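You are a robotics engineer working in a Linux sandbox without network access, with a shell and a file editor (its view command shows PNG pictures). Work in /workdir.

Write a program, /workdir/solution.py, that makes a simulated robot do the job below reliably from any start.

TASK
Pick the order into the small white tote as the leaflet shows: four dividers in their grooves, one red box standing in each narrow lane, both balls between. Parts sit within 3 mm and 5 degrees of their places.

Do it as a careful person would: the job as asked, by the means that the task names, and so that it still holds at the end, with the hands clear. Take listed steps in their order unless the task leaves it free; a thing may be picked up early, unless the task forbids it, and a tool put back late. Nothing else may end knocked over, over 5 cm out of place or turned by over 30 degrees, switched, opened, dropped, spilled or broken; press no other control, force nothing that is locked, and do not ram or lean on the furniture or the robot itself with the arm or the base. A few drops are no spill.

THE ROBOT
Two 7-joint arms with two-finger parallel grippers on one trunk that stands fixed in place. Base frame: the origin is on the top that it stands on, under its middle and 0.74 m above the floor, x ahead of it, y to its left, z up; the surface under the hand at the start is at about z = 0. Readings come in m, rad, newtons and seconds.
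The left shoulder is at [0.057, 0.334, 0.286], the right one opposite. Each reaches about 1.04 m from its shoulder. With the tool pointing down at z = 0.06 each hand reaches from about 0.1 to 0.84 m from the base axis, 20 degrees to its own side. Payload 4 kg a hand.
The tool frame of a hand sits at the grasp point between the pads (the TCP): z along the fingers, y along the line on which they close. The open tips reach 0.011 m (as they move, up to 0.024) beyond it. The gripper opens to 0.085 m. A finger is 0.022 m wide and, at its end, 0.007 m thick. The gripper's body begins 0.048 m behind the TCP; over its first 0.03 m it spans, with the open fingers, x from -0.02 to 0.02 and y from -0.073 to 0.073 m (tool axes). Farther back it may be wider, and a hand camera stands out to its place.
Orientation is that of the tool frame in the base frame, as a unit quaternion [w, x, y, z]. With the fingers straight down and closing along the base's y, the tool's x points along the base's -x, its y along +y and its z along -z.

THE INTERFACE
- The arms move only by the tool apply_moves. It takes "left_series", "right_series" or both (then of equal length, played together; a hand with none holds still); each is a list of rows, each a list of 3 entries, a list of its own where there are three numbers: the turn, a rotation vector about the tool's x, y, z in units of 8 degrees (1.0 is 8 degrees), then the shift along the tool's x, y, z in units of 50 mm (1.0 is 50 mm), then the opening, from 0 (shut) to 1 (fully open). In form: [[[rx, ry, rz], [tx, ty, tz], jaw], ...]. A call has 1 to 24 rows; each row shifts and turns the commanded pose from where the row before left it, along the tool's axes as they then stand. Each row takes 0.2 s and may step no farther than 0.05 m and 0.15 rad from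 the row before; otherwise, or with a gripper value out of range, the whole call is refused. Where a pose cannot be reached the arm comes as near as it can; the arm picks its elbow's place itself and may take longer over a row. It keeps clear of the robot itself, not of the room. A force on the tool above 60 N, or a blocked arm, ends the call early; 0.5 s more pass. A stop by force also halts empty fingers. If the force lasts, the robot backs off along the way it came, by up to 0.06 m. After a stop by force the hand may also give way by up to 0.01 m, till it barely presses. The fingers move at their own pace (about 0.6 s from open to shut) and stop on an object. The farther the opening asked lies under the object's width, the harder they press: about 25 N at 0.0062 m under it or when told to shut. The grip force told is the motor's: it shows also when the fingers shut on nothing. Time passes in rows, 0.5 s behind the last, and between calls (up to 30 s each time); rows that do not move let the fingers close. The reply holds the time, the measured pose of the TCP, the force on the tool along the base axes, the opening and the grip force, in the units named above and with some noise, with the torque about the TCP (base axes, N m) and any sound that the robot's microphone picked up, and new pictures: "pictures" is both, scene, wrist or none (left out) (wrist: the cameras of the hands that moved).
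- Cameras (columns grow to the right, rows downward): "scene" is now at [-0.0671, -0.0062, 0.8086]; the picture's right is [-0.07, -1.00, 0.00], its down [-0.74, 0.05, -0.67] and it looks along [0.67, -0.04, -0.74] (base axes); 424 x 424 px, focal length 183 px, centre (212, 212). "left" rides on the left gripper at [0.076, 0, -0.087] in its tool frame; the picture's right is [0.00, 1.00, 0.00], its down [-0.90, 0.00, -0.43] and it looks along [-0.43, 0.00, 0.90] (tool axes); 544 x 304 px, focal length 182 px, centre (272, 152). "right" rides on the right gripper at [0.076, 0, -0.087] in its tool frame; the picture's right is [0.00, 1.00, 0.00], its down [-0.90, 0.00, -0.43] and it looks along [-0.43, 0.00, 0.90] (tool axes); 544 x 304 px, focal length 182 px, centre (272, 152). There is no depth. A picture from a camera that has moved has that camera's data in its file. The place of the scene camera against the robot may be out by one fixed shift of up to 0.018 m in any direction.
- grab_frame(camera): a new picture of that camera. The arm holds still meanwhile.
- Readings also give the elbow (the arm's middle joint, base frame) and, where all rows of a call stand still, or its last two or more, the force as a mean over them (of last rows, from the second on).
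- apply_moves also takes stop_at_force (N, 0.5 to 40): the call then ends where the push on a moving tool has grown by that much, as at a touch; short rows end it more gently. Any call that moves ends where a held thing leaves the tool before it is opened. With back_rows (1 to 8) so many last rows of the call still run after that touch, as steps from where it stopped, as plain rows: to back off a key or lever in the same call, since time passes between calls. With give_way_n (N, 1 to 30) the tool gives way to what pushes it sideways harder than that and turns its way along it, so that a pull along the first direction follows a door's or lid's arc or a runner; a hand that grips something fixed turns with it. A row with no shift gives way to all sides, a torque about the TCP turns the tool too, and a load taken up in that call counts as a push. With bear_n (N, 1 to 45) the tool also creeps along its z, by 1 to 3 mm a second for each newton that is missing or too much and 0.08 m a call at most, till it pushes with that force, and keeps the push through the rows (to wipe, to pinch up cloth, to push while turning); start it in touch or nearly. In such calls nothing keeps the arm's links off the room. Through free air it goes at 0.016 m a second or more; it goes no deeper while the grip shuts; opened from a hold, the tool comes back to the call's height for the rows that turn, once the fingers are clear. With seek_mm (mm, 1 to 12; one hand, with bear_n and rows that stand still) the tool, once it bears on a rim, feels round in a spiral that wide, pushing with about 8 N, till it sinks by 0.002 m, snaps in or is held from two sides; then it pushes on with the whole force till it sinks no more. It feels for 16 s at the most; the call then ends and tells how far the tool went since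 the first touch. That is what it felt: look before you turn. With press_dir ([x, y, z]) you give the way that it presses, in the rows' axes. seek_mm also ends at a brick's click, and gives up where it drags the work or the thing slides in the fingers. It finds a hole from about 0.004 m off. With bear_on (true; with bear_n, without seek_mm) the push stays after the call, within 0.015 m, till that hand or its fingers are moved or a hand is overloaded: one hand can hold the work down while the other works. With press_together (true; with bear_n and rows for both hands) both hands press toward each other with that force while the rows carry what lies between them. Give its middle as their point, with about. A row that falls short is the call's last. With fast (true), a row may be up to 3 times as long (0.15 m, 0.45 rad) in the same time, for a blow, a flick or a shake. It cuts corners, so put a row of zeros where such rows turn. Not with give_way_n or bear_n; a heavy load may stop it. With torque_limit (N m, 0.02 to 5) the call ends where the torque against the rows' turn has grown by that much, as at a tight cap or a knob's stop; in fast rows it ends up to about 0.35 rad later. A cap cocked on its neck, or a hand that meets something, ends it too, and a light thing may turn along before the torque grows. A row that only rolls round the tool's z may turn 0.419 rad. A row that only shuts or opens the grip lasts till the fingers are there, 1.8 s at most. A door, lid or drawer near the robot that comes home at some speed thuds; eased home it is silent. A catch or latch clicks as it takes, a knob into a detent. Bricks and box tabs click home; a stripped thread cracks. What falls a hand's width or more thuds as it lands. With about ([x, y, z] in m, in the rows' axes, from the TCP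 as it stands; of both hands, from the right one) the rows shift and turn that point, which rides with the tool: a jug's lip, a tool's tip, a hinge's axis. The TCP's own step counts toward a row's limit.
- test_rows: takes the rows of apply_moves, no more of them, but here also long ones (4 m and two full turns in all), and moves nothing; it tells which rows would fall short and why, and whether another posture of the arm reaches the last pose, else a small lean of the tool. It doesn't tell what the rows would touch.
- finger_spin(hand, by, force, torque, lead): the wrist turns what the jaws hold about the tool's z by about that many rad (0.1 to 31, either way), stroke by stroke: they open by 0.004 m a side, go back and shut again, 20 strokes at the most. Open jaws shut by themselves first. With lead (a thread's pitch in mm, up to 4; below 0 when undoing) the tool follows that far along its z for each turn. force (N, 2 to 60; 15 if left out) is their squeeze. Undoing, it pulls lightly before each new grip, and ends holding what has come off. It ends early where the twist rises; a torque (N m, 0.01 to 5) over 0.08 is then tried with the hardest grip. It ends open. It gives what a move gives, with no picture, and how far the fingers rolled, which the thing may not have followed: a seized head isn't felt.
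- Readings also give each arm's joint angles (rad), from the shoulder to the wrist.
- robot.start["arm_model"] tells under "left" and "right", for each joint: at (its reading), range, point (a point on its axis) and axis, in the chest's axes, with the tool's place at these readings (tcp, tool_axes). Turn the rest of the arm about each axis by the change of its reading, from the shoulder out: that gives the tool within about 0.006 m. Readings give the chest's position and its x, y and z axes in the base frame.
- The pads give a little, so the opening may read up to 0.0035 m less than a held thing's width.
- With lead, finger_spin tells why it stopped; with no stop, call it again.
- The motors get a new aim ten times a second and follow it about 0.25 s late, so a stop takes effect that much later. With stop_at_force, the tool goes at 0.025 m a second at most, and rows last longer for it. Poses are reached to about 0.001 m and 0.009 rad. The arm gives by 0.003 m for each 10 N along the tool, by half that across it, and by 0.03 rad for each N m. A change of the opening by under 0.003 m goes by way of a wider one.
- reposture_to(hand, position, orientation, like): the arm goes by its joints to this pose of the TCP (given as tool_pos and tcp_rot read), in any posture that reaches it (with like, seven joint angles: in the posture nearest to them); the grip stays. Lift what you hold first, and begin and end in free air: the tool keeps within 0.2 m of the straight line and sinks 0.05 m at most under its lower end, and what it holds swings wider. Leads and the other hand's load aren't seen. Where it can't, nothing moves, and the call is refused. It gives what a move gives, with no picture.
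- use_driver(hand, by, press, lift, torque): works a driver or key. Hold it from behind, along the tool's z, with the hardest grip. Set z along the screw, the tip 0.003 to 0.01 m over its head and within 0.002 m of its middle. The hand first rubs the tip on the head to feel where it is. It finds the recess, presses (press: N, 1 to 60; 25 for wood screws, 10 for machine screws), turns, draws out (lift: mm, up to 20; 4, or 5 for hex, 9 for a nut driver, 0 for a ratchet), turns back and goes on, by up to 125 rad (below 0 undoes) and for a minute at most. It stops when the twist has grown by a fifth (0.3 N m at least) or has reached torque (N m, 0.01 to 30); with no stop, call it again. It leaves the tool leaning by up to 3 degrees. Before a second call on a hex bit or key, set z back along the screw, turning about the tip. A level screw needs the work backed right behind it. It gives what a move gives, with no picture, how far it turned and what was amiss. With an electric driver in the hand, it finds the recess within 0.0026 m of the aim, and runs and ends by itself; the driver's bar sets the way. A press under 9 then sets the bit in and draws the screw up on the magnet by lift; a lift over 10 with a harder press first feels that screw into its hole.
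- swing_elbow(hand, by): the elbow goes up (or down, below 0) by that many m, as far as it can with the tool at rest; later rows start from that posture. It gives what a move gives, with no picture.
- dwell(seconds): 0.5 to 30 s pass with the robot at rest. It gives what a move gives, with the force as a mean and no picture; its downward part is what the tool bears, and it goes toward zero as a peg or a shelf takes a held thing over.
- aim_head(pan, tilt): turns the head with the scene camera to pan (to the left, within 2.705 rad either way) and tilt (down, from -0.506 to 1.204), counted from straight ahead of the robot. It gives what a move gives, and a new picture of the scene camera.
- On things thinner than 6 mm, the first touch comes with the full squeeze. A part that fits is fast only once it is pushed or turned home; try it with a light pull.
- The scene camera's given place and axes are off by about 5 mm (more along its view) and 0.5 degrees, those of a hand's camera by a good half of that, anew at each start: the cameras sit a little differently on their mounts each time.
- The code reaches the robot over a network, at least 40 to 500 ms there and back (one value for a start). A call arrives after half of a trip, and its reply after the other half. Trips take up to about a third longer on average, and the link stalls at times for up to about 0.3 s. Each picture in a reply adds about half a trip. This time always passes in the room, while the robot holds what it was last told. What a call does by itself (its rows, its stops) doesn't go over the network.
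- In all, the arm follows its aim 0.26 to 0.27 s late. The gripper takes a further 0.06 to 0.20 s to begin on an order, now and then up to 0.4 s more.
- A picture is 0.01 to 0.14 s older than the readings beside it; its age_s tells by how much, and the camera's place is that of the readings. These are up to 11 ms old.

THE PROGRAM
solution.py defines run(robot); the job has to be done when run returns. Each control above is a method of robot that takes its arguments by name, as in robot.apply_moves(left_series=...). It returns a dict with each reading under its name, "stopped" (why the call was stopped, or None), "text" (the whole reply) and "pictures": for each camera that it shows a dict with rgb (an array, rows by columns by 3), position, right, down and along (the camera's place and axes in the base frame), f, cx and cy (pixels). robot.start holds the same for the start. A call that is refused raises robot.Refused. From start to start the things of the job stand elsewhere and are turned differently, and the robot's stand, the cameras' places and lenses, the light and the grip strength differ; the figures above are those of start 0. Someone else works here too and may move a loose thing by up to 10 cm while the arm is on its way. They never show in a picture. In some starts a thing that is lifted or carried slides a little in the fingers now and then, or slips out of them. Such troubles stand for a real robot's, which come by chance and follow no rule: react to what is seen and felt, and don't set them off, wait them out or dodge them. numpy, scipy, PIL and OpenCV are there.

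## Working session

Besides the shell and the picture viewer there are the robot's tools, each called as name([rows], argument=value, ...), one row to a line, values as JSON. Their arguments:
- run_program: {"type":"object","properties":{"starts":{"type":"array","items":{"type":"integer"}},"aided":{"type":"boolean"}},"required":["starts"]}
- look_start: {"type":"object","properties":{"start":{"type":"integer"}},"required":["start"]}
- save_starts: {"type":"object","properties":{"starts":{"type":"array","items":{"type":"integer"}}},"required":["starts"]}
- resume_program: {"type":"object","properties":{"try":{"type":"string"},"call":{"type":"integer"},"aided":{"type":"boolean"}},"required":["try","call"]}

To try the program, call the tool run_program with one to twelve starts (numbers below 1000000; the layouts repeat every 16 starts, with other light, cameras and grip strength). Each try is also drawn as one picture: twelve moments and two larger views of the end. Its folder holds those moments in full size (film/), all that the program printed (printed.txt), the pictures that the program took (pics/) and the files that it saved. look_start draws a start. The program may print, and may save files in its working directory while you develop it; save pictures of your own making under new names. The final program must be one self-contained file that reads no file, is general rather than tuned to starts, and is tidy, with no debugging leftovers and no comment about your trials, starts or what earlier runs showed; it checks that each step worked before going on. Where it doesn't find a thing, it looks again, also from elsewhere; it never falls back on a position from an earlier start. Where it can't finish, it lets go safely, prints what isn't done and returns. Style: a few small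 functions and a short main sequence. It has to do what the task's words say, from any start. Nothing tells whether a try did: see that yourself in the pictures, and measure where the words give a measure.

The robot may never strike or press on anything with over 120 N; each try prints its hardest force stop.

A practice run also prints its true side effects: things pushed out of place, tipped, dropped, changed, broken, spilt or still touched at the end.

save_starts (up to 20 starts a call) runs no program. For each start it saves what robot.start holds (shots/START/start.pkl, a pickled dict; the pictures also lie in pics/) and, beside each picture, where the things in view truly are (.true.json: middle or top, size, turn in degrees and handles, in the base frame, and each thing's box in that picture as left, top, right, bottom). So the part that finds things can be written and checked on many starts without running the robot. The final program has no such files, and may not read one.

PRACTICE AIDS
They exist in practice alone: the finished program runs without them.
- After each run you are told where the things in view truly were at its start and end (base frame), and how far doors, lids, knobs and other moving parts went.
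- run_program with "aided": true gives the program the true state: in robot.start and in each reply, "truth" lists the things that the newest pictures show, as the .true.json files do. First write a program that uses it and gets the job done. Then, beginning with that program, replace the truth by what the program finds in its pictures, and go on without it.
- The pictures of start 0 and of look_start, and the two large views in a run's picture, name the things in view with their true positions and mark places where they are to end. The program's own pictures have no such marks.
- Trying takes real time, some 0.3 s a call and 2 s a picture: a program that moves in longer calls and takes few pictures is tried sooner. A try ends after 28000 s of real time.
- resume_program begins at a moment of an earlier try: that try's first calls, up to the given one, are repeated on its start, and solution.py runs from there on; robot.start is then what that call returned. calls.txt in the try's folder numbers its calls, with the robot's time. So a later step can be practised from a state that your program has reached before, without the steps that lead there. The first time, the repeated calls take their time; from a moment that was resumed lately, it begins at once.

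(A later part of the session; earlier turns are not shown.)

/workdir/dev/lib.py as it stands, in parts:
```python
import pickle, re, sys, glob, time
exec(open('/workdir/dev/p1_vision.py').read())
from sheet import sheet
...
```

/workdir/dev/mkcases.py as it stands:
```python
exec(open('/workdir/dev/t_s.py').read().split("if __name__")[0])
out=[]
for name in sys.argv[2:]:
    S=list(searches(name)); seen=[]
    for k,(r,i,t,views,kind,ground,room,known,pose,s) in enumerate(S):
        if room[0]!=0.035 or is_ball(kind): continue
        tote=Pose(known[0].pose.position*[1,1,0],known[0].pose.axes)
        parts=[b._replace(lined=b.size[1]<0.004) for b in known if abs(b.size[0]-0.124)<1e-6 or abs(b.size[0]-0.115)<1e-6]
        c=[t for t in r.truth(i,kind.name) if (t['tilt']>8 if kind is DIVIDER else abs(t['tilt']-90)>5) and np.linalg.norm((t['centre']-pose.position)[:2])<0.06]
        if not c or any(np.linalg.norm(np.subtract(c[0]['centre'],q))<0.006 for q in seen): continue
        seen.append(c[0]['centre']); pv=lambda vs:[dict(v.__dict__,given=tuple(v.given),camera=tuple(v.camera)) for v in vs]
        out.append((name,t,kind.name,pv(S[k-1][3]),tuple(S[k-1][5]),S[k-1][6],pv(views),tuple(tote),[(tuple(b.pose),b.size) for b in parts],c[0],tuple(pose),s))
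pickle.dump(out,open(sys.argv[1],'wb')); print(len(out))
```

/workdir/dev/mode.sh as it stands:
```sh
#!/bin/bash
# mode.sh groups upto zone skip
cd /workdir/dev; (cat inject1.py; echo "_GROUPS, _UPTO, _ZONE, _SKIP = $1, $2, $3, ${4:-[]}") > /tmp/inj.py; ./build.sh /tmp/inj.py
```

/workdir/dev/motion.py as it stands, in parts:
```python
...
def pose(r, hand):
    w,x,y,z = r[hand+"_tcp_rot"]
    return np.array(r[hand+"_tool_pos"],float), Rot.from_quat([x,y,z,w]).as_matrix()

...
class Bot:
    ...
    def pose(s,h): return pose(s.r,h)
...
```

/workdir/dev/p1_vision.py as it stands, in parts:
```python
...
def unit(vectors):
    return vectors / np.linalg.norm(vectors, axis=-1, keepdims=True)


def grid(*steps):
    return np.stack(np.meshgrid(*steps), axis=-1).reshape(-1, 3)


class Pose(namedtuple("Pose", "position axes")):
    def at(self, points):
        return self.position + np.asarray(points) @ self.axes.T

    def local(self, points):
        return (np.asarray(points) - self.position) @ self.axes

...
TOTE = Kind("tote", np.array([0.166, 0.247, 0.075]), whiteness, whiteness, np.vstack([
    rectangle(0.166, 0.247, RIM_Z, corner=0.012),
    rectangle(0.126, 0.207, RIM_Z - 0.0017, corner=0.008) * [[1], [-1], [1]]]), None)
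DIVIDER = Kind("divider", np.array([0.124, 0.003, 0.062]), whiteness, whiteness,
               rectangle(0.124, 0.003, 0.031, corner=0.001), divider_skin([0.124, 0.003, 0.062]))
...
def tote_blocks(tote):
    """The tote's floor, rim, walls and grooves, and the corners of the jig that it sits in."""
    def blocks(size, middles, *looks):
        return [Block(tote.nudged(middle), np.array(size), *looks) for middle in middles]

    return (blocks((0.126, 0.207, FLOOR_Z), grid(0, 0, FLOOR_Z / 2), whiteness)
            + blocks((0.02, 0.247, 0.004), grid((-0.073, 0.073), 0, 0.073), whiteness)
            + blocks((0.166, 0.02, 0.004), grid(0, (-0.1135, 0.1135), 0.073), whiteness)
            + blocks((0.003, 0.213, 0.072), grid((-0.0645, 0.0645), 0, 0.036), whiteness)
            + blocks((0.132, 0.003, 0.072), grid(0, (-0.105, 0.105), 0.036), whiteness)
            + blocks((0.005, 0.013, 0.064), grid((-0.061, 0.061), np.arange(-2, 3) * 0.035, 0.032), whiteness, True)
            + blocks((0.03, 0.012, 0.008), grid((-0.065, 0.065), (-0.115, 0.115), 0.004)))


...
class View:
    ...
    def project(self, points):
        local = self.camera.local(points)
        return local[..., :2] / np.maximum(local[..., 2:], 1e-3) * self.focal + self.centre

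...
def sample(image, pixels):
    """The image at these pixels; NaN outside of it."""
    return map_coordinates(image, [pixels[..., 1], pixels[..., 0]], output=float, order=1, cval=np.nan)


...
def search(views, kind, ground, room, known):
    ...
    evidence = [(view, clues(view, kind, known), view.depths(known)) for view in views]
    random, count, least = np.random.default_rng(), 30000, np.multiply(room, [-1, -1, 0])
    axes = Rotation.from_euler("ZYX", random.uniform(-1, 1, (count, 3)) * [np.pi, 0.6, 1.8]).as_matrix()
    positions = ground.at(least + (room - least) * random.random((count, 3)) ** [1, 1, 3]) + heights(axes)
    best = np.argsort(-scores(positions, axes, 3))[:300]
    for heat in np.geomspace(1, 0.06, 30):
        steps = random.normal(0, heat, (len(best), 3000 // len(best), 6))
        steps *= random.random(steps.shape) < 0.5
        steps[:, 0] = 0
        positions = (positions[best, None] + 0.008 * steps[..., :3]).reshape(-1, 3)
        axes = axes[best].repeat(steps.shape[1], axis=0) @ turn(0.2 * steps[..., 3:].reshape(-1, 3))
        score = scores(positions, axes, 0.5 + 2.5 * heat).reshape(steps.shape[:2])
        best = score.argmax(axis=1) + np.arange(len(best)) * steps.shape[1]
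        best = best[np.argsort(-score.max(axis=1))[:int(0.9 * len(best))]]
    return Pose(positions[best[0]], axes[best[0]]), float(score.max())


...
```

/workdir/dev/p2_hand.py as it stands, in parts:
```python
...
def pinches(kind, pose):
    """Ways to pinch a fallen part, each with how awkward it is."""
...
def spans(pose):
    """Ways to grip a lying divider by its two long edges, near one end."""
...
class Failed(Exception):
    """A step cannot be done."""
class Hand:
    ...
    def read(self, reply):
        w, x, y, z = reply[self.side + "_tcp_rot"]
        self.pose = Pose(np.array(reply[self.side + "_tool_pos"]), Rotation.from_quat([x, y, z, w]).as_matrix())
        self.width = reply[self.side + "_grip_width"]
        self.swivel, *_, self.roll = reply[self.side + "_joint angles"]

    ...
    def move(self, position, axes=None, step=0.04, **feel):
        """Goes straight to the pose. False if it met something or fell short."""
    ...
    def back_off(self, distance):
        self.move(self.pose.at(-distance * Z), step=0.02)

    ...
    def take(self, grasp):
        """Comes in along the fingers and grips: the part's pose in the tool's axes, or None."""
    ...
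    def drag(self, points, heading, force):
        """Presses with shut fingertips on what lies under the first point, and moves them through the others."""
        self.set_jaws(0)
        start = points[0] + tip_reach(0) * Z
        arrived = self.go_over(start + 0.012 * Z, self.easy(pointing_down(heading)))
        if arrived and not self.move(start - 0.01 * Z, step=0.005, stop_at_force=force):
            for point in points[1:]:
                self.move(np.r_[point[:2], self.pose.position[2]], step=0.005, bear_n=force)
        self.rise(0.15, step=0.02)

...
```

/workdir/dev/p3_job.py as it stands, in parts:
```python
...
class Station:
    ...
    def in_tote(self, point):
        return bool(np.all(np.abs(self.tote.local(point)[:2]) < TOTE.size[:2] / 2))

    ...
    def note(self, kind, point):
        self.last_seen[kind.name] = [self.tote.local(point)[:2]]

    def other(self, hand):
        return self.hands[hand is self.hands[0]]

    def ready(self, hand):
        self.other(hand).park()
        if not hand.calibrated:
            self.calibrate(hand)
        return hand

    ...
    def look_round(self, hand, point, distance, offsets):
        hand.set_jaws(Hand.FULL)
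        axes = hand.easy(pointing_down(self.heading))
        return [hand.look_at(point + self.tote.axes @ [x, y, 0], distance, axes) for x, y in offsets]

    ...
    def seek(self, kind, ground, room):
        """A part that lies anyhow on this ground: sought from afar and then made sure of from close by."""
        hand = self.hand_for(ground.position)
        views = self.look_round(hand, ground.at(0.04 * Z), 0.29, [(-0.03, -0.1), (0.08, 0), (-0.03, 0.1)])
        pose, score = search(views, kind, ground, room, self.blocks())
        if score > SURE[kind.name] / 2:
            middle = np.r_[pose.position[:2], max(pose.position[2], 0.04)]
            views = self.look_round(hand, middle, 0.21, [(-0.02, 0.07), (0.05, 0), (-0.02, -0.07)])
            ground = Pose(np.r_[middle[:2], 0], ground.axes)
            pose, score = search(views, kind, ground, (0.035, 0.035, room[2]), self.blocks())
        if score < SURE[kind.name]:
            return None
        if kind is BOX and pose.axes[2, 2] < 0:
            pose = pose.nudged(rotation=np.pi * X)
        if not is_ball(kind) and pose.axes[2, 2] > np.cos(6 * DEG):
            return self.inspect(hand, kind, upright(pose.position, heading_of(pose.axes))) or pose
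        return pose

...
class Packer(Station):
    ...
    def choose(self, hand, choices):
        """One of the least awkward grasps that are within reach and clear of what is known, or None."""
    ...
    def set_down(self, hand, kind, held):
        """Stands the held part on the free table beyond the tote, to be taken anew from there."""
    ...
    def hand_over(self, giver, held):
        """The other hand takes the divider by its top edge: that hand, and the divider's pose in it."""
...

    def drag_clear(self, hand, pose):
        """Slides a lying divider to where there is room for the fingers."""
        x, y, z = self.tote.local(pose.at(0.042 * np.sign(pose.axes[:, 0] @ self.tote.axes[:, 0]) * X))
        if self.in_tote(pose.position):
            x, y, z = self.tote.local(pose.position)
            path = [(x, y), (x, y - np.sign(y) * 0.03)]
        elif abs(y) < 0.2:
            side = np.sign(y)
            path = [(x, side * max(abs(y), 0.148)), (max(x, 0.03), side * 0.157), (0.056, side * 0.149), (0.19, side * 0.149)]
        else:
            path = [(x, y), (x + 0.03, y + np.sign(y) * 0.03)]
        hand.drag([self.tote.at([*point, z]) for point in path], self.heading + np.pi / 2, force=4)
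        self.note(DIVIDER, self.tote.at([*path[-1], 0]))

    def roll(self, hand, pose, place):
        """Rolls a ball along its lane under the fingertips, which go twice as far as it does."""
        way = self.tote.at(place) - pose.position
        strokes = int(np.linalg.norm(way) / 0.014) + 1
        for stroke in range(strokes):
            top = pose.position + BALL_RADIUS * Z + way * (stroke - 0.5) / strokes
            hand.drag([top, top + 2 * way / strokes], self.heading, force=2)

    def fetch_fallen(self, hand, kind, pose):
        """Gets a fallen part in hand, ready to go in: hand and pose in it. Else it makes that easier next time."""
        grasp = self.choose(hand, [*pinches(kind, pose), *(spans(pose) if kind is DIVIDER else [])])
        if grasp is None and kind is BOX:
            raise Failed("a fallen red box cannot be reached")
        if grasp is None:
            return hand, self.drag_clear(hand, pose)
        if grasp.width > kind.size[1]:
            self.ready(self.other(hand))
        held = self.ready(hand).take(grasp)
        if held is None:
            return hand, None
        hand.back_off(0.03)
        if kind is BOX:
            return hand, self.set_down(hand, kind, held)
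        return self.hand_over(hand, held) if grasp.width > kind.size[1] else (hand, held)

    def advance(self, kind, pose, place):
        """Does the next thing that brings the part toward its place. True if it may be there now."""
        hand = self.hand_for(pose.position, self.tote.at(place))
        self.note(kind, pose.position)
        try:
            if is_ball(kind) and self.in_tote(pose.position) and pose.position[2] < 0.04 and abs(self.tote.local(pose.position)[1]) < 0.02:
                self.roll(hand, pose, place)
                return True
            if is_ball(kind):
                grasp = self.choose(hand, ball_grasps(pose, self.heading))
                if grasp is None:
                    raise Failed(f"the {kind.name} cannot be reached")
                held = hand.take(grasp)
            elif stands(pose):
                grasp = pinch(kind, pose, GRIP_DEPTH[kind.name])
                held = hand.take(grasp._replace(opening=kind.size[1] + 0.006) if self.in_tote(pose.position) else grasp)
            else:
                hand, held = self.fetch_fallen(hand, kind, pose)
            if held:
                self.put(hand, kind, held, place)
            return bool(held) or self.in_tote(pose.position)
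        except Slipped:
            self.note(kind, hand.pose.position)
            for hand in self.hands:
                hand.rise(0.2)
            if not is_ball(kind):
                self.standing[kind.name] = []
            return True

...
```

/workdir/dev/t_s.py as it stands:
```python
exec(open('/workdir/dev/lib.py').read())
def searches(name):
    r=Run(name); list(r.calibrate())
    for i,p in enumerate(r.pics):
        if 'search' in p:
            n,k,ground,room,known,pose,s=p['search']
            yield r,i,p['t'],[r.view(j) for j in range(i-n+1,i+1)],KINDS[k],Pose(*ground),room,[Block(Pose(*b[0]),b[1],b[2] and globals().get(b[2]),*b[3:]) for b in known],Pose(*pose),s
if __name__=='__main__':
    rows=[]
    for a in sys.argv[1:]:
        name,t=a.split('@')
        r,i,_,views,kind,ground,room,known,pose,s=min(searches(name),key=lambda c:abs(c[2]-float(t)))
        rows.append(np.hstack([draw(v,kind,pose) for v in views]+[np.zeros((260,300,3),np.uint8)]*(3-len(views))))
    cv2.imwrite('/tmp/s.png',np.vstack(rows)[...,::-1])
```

```bash
cd /workdir/dev; python - <<'E'
s=open('p1_vision.py').read()
s=s.replace("blocks((0.03, 0.012, 0.008), grid((-0.065, 0.065), (-0.115, 0.115), 0.004)))","blocks((0.16, 0.012, 0.008), grid(0, (-0.115, 0.115), 0.004)))")
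s=s.replace("and the corners of the jig that it sits in","and the two rails that it sits between")
s=s.replace("        steps[:, 0] = 0\n","        steps[:, :2] = [[0, 0, 0, 0, 0, 0], [0, 0, 0, np.pi / 0.2, 0, 0]]  # as it is, and turned over\n")
open('p1_vision.py','w').write(s)
s=open('p2_hand.py').read()
s=s.replace("not self.move(start - 0.01 * Z, step=0.005","not self.move(start - 0.02 * Z, step=0.005")
open('p2_hand.py','w').write(s)
s=open('p3_job.py').read()
s=s.replace("np.abs(self.tote.local(point)[:2]) < TOTE.size[:2] / 2))","np.abs(self.tote.local(point)[:2]) < TOTE.size[:2] / 2 - 0.015))")
s=s.replace('''            views = self.look_round(hand, middle, 0.21, [(-0.02, 0.07), (0.05, 0), (-0.02, -0.07)])
''','''            aside = 0 if self.in_tote(middle) else 0.05 * np.sign(self.tote.local(middle)[1])
            views = self.look_round(hand, middle, 0.21, [(-0.02, aside + 0.06), (0.05, aside), (-0.02, aside - 0.06)])
''').replace("(0.035, 0.035, room[2])","(0.06, 0.06, room[2])")
old=s[s.index("    def drag_clear("):s.index("    def roll(")]
new='''    def drag_clear(self, hand, pose):
        """Slides a lying divider to where there is room for the fingers.

        The gap between the tote's rail and a rack is hardly wider than it is, so there it is squared first.
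        """
        x, y, z = self.tote.local(pose.position)
        if 0.12 < abs(y) < 0.2 and -0.1 < x < 0.15:
            path = np.array([(x, abs(y) + 0.008), (x, 0.166), (x, 0.154), (0.17, 0.15)]) * [1, np.sign(y)]
        else:
            path = [x, y] + np.outer([0, 0.03], unit(np.random.default_rng().normal(size=2)))
        points = [self.tote.at([*point, z]) for point in path]
        hand.drag(points, self.heading + np.pi / 2, force=4)
        self.note(DIVIDER, (points[0] + points[-1]) / 2)

'''
s=s.replace(old,new)
old=s[s.index("    def fetch_fallen("):s.index("    def advance(")]
new='''    def fetch_fallen(self, hand, kind, pose):
        """Gets a fallen part in hand, ready to go in: hand and pose in it. Else it makes that easier next time."""
        grasp = self.choose(hand, [*pinches(kind, pose), *(spans(pose) if kind is DIVIDER else [])])
        by_edges = grasp and grasp.width > kind.size[1]
        if by_edges:
            self.ready(self.other(hand))
        held = grasp and self.ready(hand).take(grasp)
        if held:
            hand.back_off(0.03)
            if kind is DIVIDER:
                return self.hand_over(hand, held) if by_edges else (hand, held)
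            self.set_down(hand, kind, held)
        elif kind is DIVIDER:
            self.drag_clear(hand, pose)
        elif grasp is None:
            raise Failed("a fallen red box cannot be reached")
        return hand, None

'''
s=s.replace(old,new)
open('p3_job.py','w').write(s)
E
sed -i 's/room\[0\]!=0.035/room[0] not in (0.035,0.06)/' mkcases.py
./mode.sh "[(0,4)]" 4 "(0.125,0.24)"
```

```text
959 clean.py
```

run_program(starts=[17,19,22,26,27,29], aided=true)

```text
start 17: the program ran to its end; ended at 915 s after 491 calls; force stops 0; side effects: none; picture: runs/019_start17/film.png
truly, at the start (base frame, m): short divider middle [0.44, 0.309, 0.036], turned 90.0 degrees; short divider middle [0.44, 0.351, 0.036], turned 90.0 degrees; short divider middle [0.44, 0.399, 0.036], turned 90.0 degrees; short divider middle [0.44, 0.441, 0.036], turned 90.0 degrees; small red box middle [0.475, -0.272, 0.05], turned -180.0 degrees; small red box middle [0.475, -0.217, 0.05], turned -180.0 degrees; small red box middle [0.475, -0.162, 0.05], turned -180.0 degrees; small red box middle [0.475, -0.107, 0.05], turned -180.0 degrees; toy football middle [0.595, 0.32, 0.029], turned 100.0 degrees; toy ball middle [0.595, 0.41, 0.029], turned 100.0 degrees; small order tote middle [0.475, 0.1, 0.038], turned 90.0 degrees; leaflet middle [0.197, -0.021, 0.133], turned 100.0 degrees
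truly, at the end (base frame, m): short divider middle [0.476, 0.169, 0.036], turned 90.0 degrees; short divider middle [0.475, 0.028, 0.036], turned 90.0 degrees; short divider middle [0.476, 0.133, 0.036], turned 90.0 degrees; short divider middle [0.47, 0.253, 0.005], turned -90.0 degrees; small red box middle [0.475, -0.272, 0.05], turned -180.0 degrees; small red box middle [0.475, -0.217, 0.05], turned -180.0 degrees; small red box middle [0.475, -0.162, 0.05], turned -180.0 degrees; small red box middle [0.475, -0.107, 0.05], turned -180.0 degrees; toy football middle [0.595, 0.32, 0.029], turned 100.0 degrees; toy ball middle [0.595, 0.41, 0.029], turned 100.0 degrees
 908.6 EV D D D DROP149 SLIP(put) fallen drag fallen drag fallen drag fallen drag fallen drag fallen drag fallen drag fallen drag fallen drag FAILED(me to sit at its place) elbow 0.48
 912.2 END d1 d1 d1 d[-6, 84, -31] r[2, -283, 0] r[2, -228, 0] r[2, -173, 0] r[1, -118, 0] f[90, 222, -1] p[147, 312, -1]

start 19: the program ran to its end; ended at 655 s after 357 calls; force stops 0; side effects: none; picture: runs/019_start19/film.png
truly, at the start (base frame, m): short divider middle [0.39, 0.259, 0.036], turned 90.0 degrees; short divider middle [0.39, 0.301, 0.036], turned 90.0 degrees; short divider middle [0.39, 0.349, 0.036], turned 90.0 degrees; short divider middle [0.39, 0.391, 0.036], turned 90.0 degrees; small red box middle [0.425, -0.322, 0.05], turned -180.0 degrees; small red box middle [0.425, -0.267, 0.05], turned -180.0 degrees; small red box middle [0.425, -0.212, 0.05], turned -180.0 degrees; small red box middle [0.425, -0.157, 0.05], turned -180.0 degrees; toy football middle [0.545, 0.27, 0.029], turned 100.0 degrees; toy ball middle [0.545, 0.36, 0.029], turned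 100.0 degrees; leaflet middle [0.195, -0.017, 0.133], turned 81.0 degrees; small order tote middle [0.425, 0.05, 0.038], turned 90.0 degrees
truly, at the end (base frame, m): short divider middle [0.425, 0.119, 0.036], turned 90.0 degrees; short divider middle [0.426, 0.013, 0.036], turned -90.0 degrees; short divider middle [0.425, -0.022, 0.036], turned 90.0 degrees; short divider middle [0.425, 0.084, 0.036], turned 90.0 degrees; small red box middle [0.425, -0.322, 0.05], turned -180.0 degrees; small red box middle [0.425, -0.267, 0.05], turned -180.0 degrees; small red box middle [0.425, -0.212, 0.05], turned -180.0 degrees; small red box middle [0.425, -0.157, 0.05], turned -180.0 degrees; toy football middle [0.545, 0.27, 0.029], turned 100.0 degrees; toy ball middle [0.545, 0.36, 0.029], turned 100.0 degrees
 645.5 EV tool SLIP(put) D DROP151 SLIP(put) off[0, -3, 0] miss D tool SLIP(put) D fallen drag fallen over D elbow 0.52
 650.5 END d1 d1 d0 d1 r[2, -282, 0] r[1, -227, 0] r[1, -172, 0] r[1, -117, 0] f[90, 222, -1] p[148, 312, -1]

start 22: the program ran to its end; ended at 286 s after 219 calls; force stops 0; side effects: none; picture: runs/019_start22/film.png
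truly, at the start (base frame, m): short divider middle [0.53, 0.402, 0.036], turned 45.0 degrees; short divider middle [0.559, 0.432, 0.036], turned 45.0 degrees; short divider middle [0.594, 0.466, 0.036], turned 45.0 degrees; short divider middle [0.623, 0.495, 0.036], turned 45.0 degrees; small red box middle [0.143, -0.034, 0.05], turned 135.0 degrees; small red box middle [0.182, 0.005, 0.05], turned 135.0 degrees; small red box middle [0.221, 0.044, 0.05], turned 135.0 degrees; small red box middle [0.26, 0.083, 0.05], turned 135.0 degrees; toy football middle [0.647, 0.3, 0.029], turned 55.0 degrees; toy ball middle [0.711, 0.364, 0.029], turned 55.0 degrees; small order tote middle [0.407, 0.23, 0.038], turned 45.0 degrees; leaflet middle [0.246, 0.54, 0.133], turned 42.0 degrees
truly, at the end (base frame, m): short divider middle [0.453, 0.279, 0.036], turned 45.0 degrees; short divider middle [0.354, 0.18, 0.036], turned 45.0 degrees; short divider middle [0.378, 0.205, 0.036], turned 45.0 degrees; short divider middle [0.429, 0.254, 0.036], turned 45.0 degrees; small red box middle [0.143, -0.034, 0.05], turned 135.0 degrees; small red box middle [0.182, 0.005, 0.05], turned 135.0 degrees; small red box middle [0.221, 0.044, 0.05], turned 135.0 degrees; small red box middle [0.26, 0.083, 0.05], turned 135.0 degrees; toy football middle [0.647, 0.3, 0.029], turned 55.0 degrees; toy ball middle [0.711, 0.364, 0.029], turned 55.0 degrees; leaflet middle [0.246, 0.54, 0.133], turned 42.0 degrees; small order tote middle [0.404, 0.23, 0.038], turned 45.0 degrees
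 279.8 EV D D DROP177 SLIP(put) reach miss D D elbow 0.55
 283.6 END d1 d1 d1 d1 r[2, -284, 0] r[2, -229, 0] r[2, -173, 0] r[2, -118, 0] f[93, 221, -1] p[151, 312, -1]

start 26: the program ran to its end; ended at 966 s after 500 calls; force stops 0; side effects: none; picture: runs/019_start26/film.png
truly, at the start (base frame, m): short divider middle [0.44, 0.309, 0.036], turned 90.0 degrees; short divider middle [0.44, 0.351, 0.036], turned 90.0 degrees; short divider middle [0.44, 0.399, 0.036], turned 90.0 degrees; short divider middle [0.44, 0.441, 0.036], turned 90.0 degrees; small red box middle [0.475, -0.272, 0.05], turned -180.0 degrees; small red box middle [0.475, -0.217, 0.05], turned -180.0 degrees; small red box middle [0.475, -0.162, 0.05], turned -180.0 degrees; small red box middle [0.475, -0.107, 0.05], turned -180.0 degrees; toy football middle [0.595, 0.32, 0.029], turned 100.0 degrees; toy ball middle [0.595, 0.41, 0.029], turned 100.0 degrees; small order tote middle [0.475, 0.1, 0.038], turned 90.0 degrees; leaflet middle [0.197, -0.012, 0.133], turned 102.0 degrees
truly, at the end (base frame, m): short divider middle [0.476, 0.171, 0.036], turned 90.0 degrees; short divider middle [0.477, 0.031, 0.036], turned 90.0 degrees; short divider middle [0.477, 0.136, 0.036], turned 90.0 degrees; short divider middle [0.466, 0.249, 0.002], turned 77.0 degrees; small red box middle [0.475, -0.272, 0.05], turned -180.0 degrees; small red box middle [0.475, -0.217, 0.05], turned -180.0 degrees; small red box middle [0.475, -0.162, 0.05], turned -180.0 degrees; small red box middle [0.475, -0.107, 0.05], turned -180.0 degrees; toy football middle [0.595, 0.32, 0.029], turned 100.0 degrees; toy ball middle [0.595, 0.41, 0.029], turned 100.0 degrees
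 958.2 EV D D D DROP182 SLIP(put) fallen drag fallen drag fallen drag fallen drag fallen drag fallen drag fallen drag fallen drag fallen drag FAILED(me to sit at its place) elbow 0.51
 962.1 END d0 d1 d1 d[-10, 78, -34] r[0, -286, 0] r[-1, -231, 0] r[-1, -176, 0] r[-1, -121, 0] f[90, 219, -1] p[148, 309, -1]

start 27: the program ran to its end; ended at 1027 s after 523 calls; force stops 0; side effects: none; picture: runs/019_start27/film.png
truly, at the start (base frame, m): short divider middle [0.44, 0.209, 0.036], turned 90.0 degrees; short divider middle [0.44, 0.251, 0.036], turned 90.0 degrees; short divider middle [0.44, 0.299, 0.036], turned 90.0 degrees; short divider middle [0.44, 0.341, 0.036], turned 90.0 degrees; small red box middle [0.475, -0.372, 0.05], turned -180.0 degrees; small red box middle [0.475, -0.317, 0.05], turned -180.0 degrees; small red box middle [0.475, -0.262, 0.05], turned -180.0 degrees; small red box middle [0.475, -0.207, 0.05], turned -180.0 degrees; toy football middle [0.595, 0.22, 0.029], turned 100.0 degrees; toy ball middle [0.595, 0.31, 0.029], turned 100.0 degrees; leaflet middle [0.212, 0.048, 0.133], turned 85.0 degrees; small order tote middle [0.475, 0.0, 0.038], turned 90.0 degrees
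truly, at the end (base frame, m): short divider middle [0.47, 0.153, 0.005], turned -90.0 degrees; short divider middle [0.477, 0.069, 0.036], turned 89.0 degrees; short divider middle [0.475, -0.071, 0.036], turned 89.0 degrees; short divider middle [0.476, 0.034, 0.036], turned 89.0 degrees; small red box middle [0.475, -0.372, 0.05], turned -180.0 degrees; small red box middle [0.475, -0.317, 0.05], turned -180.0 degrees; small red box middle [0.475, -0.262, 0.05], turned -180.0 degrees; small red box middle [0.475, -0.207, 0.05], turned -180.0 degrees; toy football middle [0.595, 0.22, 0.029], turned 100.0 degrees; toy ball middle [0.595, 0.31, 0.029], turned 100.0 degrees
1017.9 EV DROP207 SLIP(put) D D D fallen drag fallen drag fallen drag fallen drag fallen drag fallen drag fallen drag fallen drag fallen drag fallen drag FAILED(me to sit at its place) elbow 0.48
1022.8 END d[-8, 84, -31] d0 d0 d0 r[3, -283, 0] r[2, -228, 0] r[2, -173, 0] r[1, -118, 0] f[88, 222, -1] p[145, 312, -1]

start 29: the program ran to its end; ended at 1219 s after 504 calls; force stops 0; side effects: none; picture: runs/019_start29/film.png
truly, at the start (base frame, m): short divider middle [0.44, 0.109, 0.036], turned 90.0 degrees; short divider middle [0.44, 0.151, 0.036], turned 90.0 degrees; short divider middle [0.44, 0.199, 0.036], turned 90.0 degrees; short divider middle [0.44, 0.241, 0.036], turned 90.0 degrees; small red box middle [0.475, -0.472, 0.05], turned -180.0 degrees; small red box middle [0.475, -0.417, 0.05], turned -180.0 degrees; small red box middle [0.475, -0.362, 0.05], turned -180.0 degrees; small red box middle [0.475, -0.307, 0.05], turned -180.0 degrees; toy football middle [0.595, 0.12, 0.029], turned 100.0 degrees; toy ball middle [0.595, 0.21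, 0.029], turned 100.0 degrees; leaflet middle [0.224, 0.022, 0.133], turned 89.0 degrees; small order tote middle [0.475, -0.1, 0.038], turned 90.0 degrees
truly, at the end (base frame, m): short divider middle [0.474, -0.03, 0.036], turned 90.0 degrees; short divider middle [0.474, -0.171, 0.036], turned 90.0 degrees; short divider middle [0.475, -0.065, 0.036], turned 90.0 degrees; short divider middle [0.466, 0.049, 0.002], turned 84.0 degrees; small red box middle [0.475, -0.472, 0.05], turned -180.0 degrees; small red box middle [0.475, -0.417, 0.05], turned -180.0 degrees; small red box middle [0.475, -0.362, 0.05], turned -180.0 degrees; small red box middle [0.475, -0.307, 0.05], turned -180.0 degrees; toy football middle [0.595, 0.12, 0.029], turned 100.0 degrees; toy ball middle [0.595, 0.21, 0.029], turned 100.0 degrees
1209.1 EV D D D DROP183 SLIP(put) off[-22, 195, -28] fallen drag fallen drag fallen drag fallen drag fallen drag fallen drag fallen drag fallen drag fallen drag FAILED(me to sit at its place) elbow 0.39
1214.0 END d1 d1 d0 d[-9, 79, -34] r[0, -284, 0] r[0, -229, 0] r[0, -174, 0] r[0, -119, 0] f[91, 220, -1] p[149, 310, -1]
```

```bash
cd /workdir/dev; cat > tmp.py <<'E'
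exec(open('/workdir/dev/t_s.py').read().split("if __name__")[0])
rows=[]
for name,k in (("019_start26",-1),("019_start17",-1)):
    S=[c for c in searches(name) if c[6][0]==0.06 and c[9]>0.6]
    r,i,_,views,kind,ground,room,known,pose,s=S[k]; tote=Pose(known[0].pose.position*[1,1,0],known[0].pose.axes); row=[]
    for v in views[:2]:
        xs=np.arange(110,-95,-1/3); ys=np.arange(200,100,-1/3)
        P=tote.at(np.dstack([*np.meshgrid(xs,ys,indexing='ij'),np.full((len(xs),len(ys)),4.)])/1000)
        im=np.dstack([sample(v.rgb[...,c],v.project(P)) for c in range(3)]); im=(np.nan_to_num(im)**0.5*255).astype(np.uint8).copy()
        for y in (110,120,130,150,185):
            u=int((200-y)*3); cv2.line(im,(u,0),(u,25),(0,255,0),1); cv2.line(im,(u,len(xs)-25),(u,len(xs)),(0,255,0),1); cv2.putText(im,str(y),(u-12,40),0,.35,(255,255,0))
        for x in (-80,-50,0,50,80):
            u=int((110-x)*3); cv2.line(im,(0,u),(20,u),(0,255,0),1); cv2.putText(im,str(x),(22,u+4),0,.35,(255,255,0))
        row.append(im)
    rows.append(np.hstack(row))
cv2.imwrite('/tmp/s.png',np.hstack(rows)[...,::-1])
E
python tmp.py; grep -m1 -A11 "> drag_clear" ../runs/019_start26/log.txt | cut -c1-120;  grep -m1 -A11 "> drag_clear" ../runs/019_start19/log.txt | cut -c1-120; grep -h "search divider 1" ../runs/019_start{26,19}/log.txt | grep "0.06," | cut -c1-110
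```

```text
 259.6 > drag_clear #167 left
 272.7    #168 l [-85.9 153.1 161.9] err [0.  0.  0.1] w 0.0 j7 -0.02 F [-0.5 -0.7  0. ]  
 276.8    #169 l [-17.9 170.8 150. ] err [1.2 1.3 0.4] w 0.0 j7 1.48 F [-0.7  0.5 -0.8]  
 281.8    #170 l [-17.9 170.8  41.7] err [-0.8 -1.1  0.8] w 0.0 j7 1.51 F [0.6 0.4 0.2] 5 
 282.7    #171 l [-17.9 170.8  41.7] err [0.2 0.5 0.6] w 0.0 j7 1.51 F [ 0.7  0.  -0.7] 5 
 284.1    TEXT touch
 284.1    #172 l [-17.9 170.8   9.7] err [ 0.3  0.3 22. ] w 0.0 j7 1.51 F [-0.2 -0.1  0.9] 4 
 285.2    #173 l [-17.9 166.   31.7] err [ 0.8  1.2 -0.3] w 0.0 j7 1.50 F [0.3 0.3 3.8]  bear
 286.4    #174 l [-17.9 154.   31.4] err [-0.2 -0.8 -3.1] w 0.0 j7 1.47 F [-0.9 -0.1 -0.7]  bear
 295.4    #176 l [170.  150.   28.3] err [ 1.8 -0.6 -4.3] w 0.0 j7 1.48 F [-1.8 -1.3  2.9]  bear
 297.5    #177 l [171.8 149.4 150. ] err [-1.8  0.4 -1. ] w 0.0 j7 1.46 F [ 0.8 -0.4  0.2]  
 299.0    #178 l [170.  149.8 149. ] err [ 0.   0.  -0.1] w 85.1 j7 1.46 F [-0.8  0.3 -1.1]  
 455.5 > drag_clear #266 left
 469.9    #267 l [-88.8 191.1 162.8] err [ 0.   0.  -0.1] w 0.0 j7 -0.30 F [ 0.3  0.3 -0.4]  
 473.3    #268 l [-23.7 165.5 150. ] err [ 1.9 -0.4 -0.3] w 0.0 j7 1.12 F [ 0.6  0.6 -0.3]  
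 478.4    #269 l [-23.7 165.5  41.2] err [-1.4  0.3 -0. ] w 0.0 j7 1.02 F [0.5 0.1 0.3] 5 
 479.4    #270 l [-23.7 165.5  41.2] err [ 0.8 -0.5  0.2] w 0.0 j7 1.02 F [-0.7  0.2 -0.6] 5 
 481.0    TEXT touch
 481.0    #271 l [-23.7 165.5   9.2] err [ 0.8 -0.9 21.8] w 0.0 j7 1.01 F [ 0.3 -0.8  0.9] 4 
 481.9    #272 l [-23.7 166.   31. ] err [1.3 0.9 0.2] w 0.0 j7 1.01 F [-0.1 -1.8  2.8]  bear
 483.3    #273 l [-23.7 154.   31.2] err [-0.2  0.2 -2.8] w 0.0 j7 0.98 F [-0.6 -0.5  0.6]  bear
 492.7    #275 l [170.  150.   28.4] err [ 0.8  0.7 -1.3] w 0.0 j7 1.16 F [-1.5  0.5  3.5]  bear
 495.0    #276 l [170.8 150.7 150. ] err [-0.1 -1.6 -2. ] w 0.0 j7 1.19 F [ 0.7 -0.5  0.2]  
 496.8    #277 l [170.8 149.1 148. ] err [-0.2  0.1 -0.2] w 85.4 j7 1.19 F [-0.5 -1.   0.5]  
 259.6 search divider 1.42 at [-17.9 162.8   5.9] up [-0.05, -0.99, -0.14] err [0.  1.5 0.9] yaw -2.9 tilt 95 
 341.6 search divider 1.10 at [-11.3 152.8   6. ] up [-0.04, -0.99, -0.14] err [-0.4  1.5  4. ] yaw -1.4 tilt 
 425.2 search divider 1.06 at [ -9.9 147.8   2.6] up [-0.1, -1.0, -0.02] err [0.  0.4 0.6] yaw -0.6 tilt 90 ro
 508.3 search divider 1.01 at [-10.1 148.2   4.5] up [-0.08, -0.99, -0.05] err [-0.2  0.8  2.5] yaw 1.0 tilt 9
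 591.7 search divider 1.05 at [-10.  147.4   3.2] up [-0.09, -1.0, -0.03] err [-0.1  0.1  1.2] yaw 5.7 tilt 90
 676.9 search divider 1.06 at [ -9.8 148.    3.9] up [-0.09, -1.0, -0.03] err [0.1 0.6 1.9] yaw 7.0 tilt 90 ro
 757.1 search divider 1.00 at [ -9.5 147.8   3.5] up [-0.11, -0.99, -0.04] err [0.4 0.4 1.5] yaw 2.6 tilt 90 r
 834.5 search divider 1.07 at [-10.1 146.4   3.3] up [-0.07, -1.0, 0.03] err [-0.2 -1.   1.3] yaw 5.8 tilt 90 
 916.2 search divider 1.02 at [ -9.6 147.6   3.1] up [-0.09, -1.0, 0.02] err [0.3 0.2 1.1] yaw 13.8 tilt 90 ro
 455.5 search divider 1.42 at [-23.7 157.5   5.4] up [0.0, 0.99, 0.12] err [0.9 1.  1.4] yaw -0.4 tilt 85 room
 542.7 search divider 1.58 at [146.8 154.1   3.6] up [0.0, 1.0, 0.01] err [ 0.4 -0.5  1.6] yaw 0.4 tilt 90 roo
```

View /tmp/s.png

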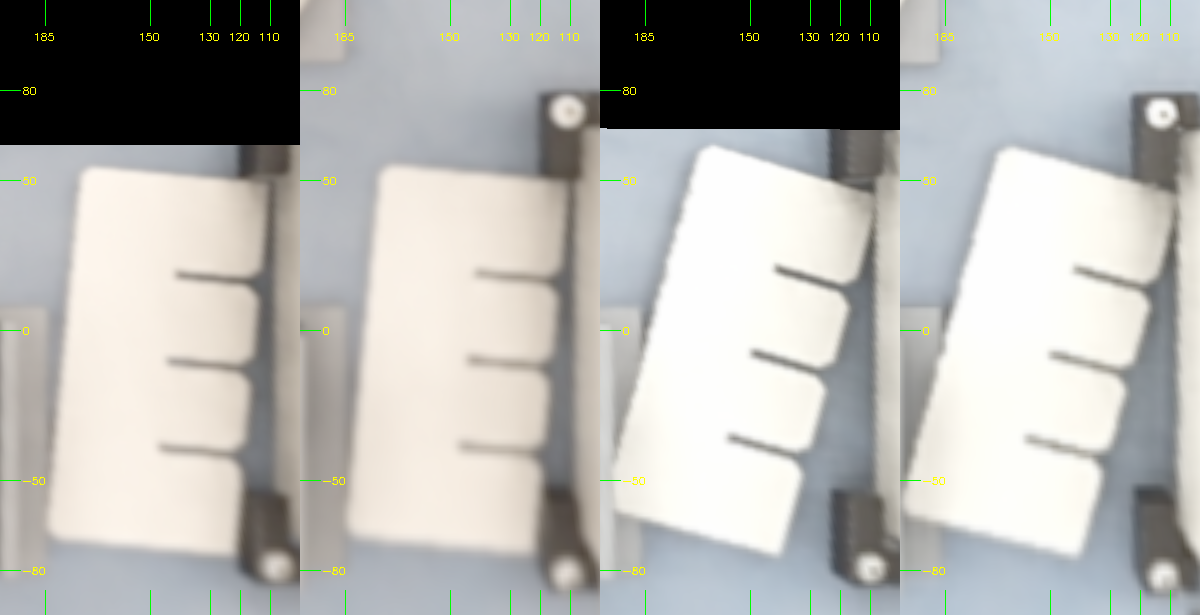

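```bash
cd /workdir; ls dev runs | head -100; wc -l dev/p*.py
```

```text
dev:
build.sh
cases.py
clean.py
exp1.py
fit0.py
fit1.py
hand_ortho.py
inject0.py
inject1.py
lib.py
mkcases.py
mode.sh
motion.py
p1_vision.py
p2_hand.py
p3_job.py
rect1.py
rect2.py
sheet.py
show.sh
srch.py
t_ball.py
t_div.py
t_div2.py
t_fit.py
t_foot.py
t_foot2.py
t_part.py
t_ring.py
t_s.py
t_spot.py
t_tote.py
tmp.py
v1
wrap.py

runs:
002_start1
003_start8
004_start8
005_start8
006_start8
007_start4
008_start0
008_start1
008_start2
008_start3
008_start5
008_start6
008_start7
008_start9
010_start8
011_start0
011_start3
011_start6
011_start9
012_start1
012_start10
012_start11
012_start12
012_start13
012_start14
012_start15
012_start2
012_start4
012_start5
012_start7
012_start9
013_start16
013_start18
013_start19
013_start20
013_start21
013_start22
013_start23
013_start24
013_start26
013_start28
013_start29
013_start31
014_start0
015_start33
015_start34
015_start37
016_start1
016_start2
016_start37
016_start6
017_start16
017_start18
017_start19
017_start20
017_start21
017_start22
017_start23
017_start24
018_start17
018_start19
018_start22
  358 dev/p1_vision.py
  236 dev/p2_hand.py
  365 dev/p3_job.py
  959 total
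```

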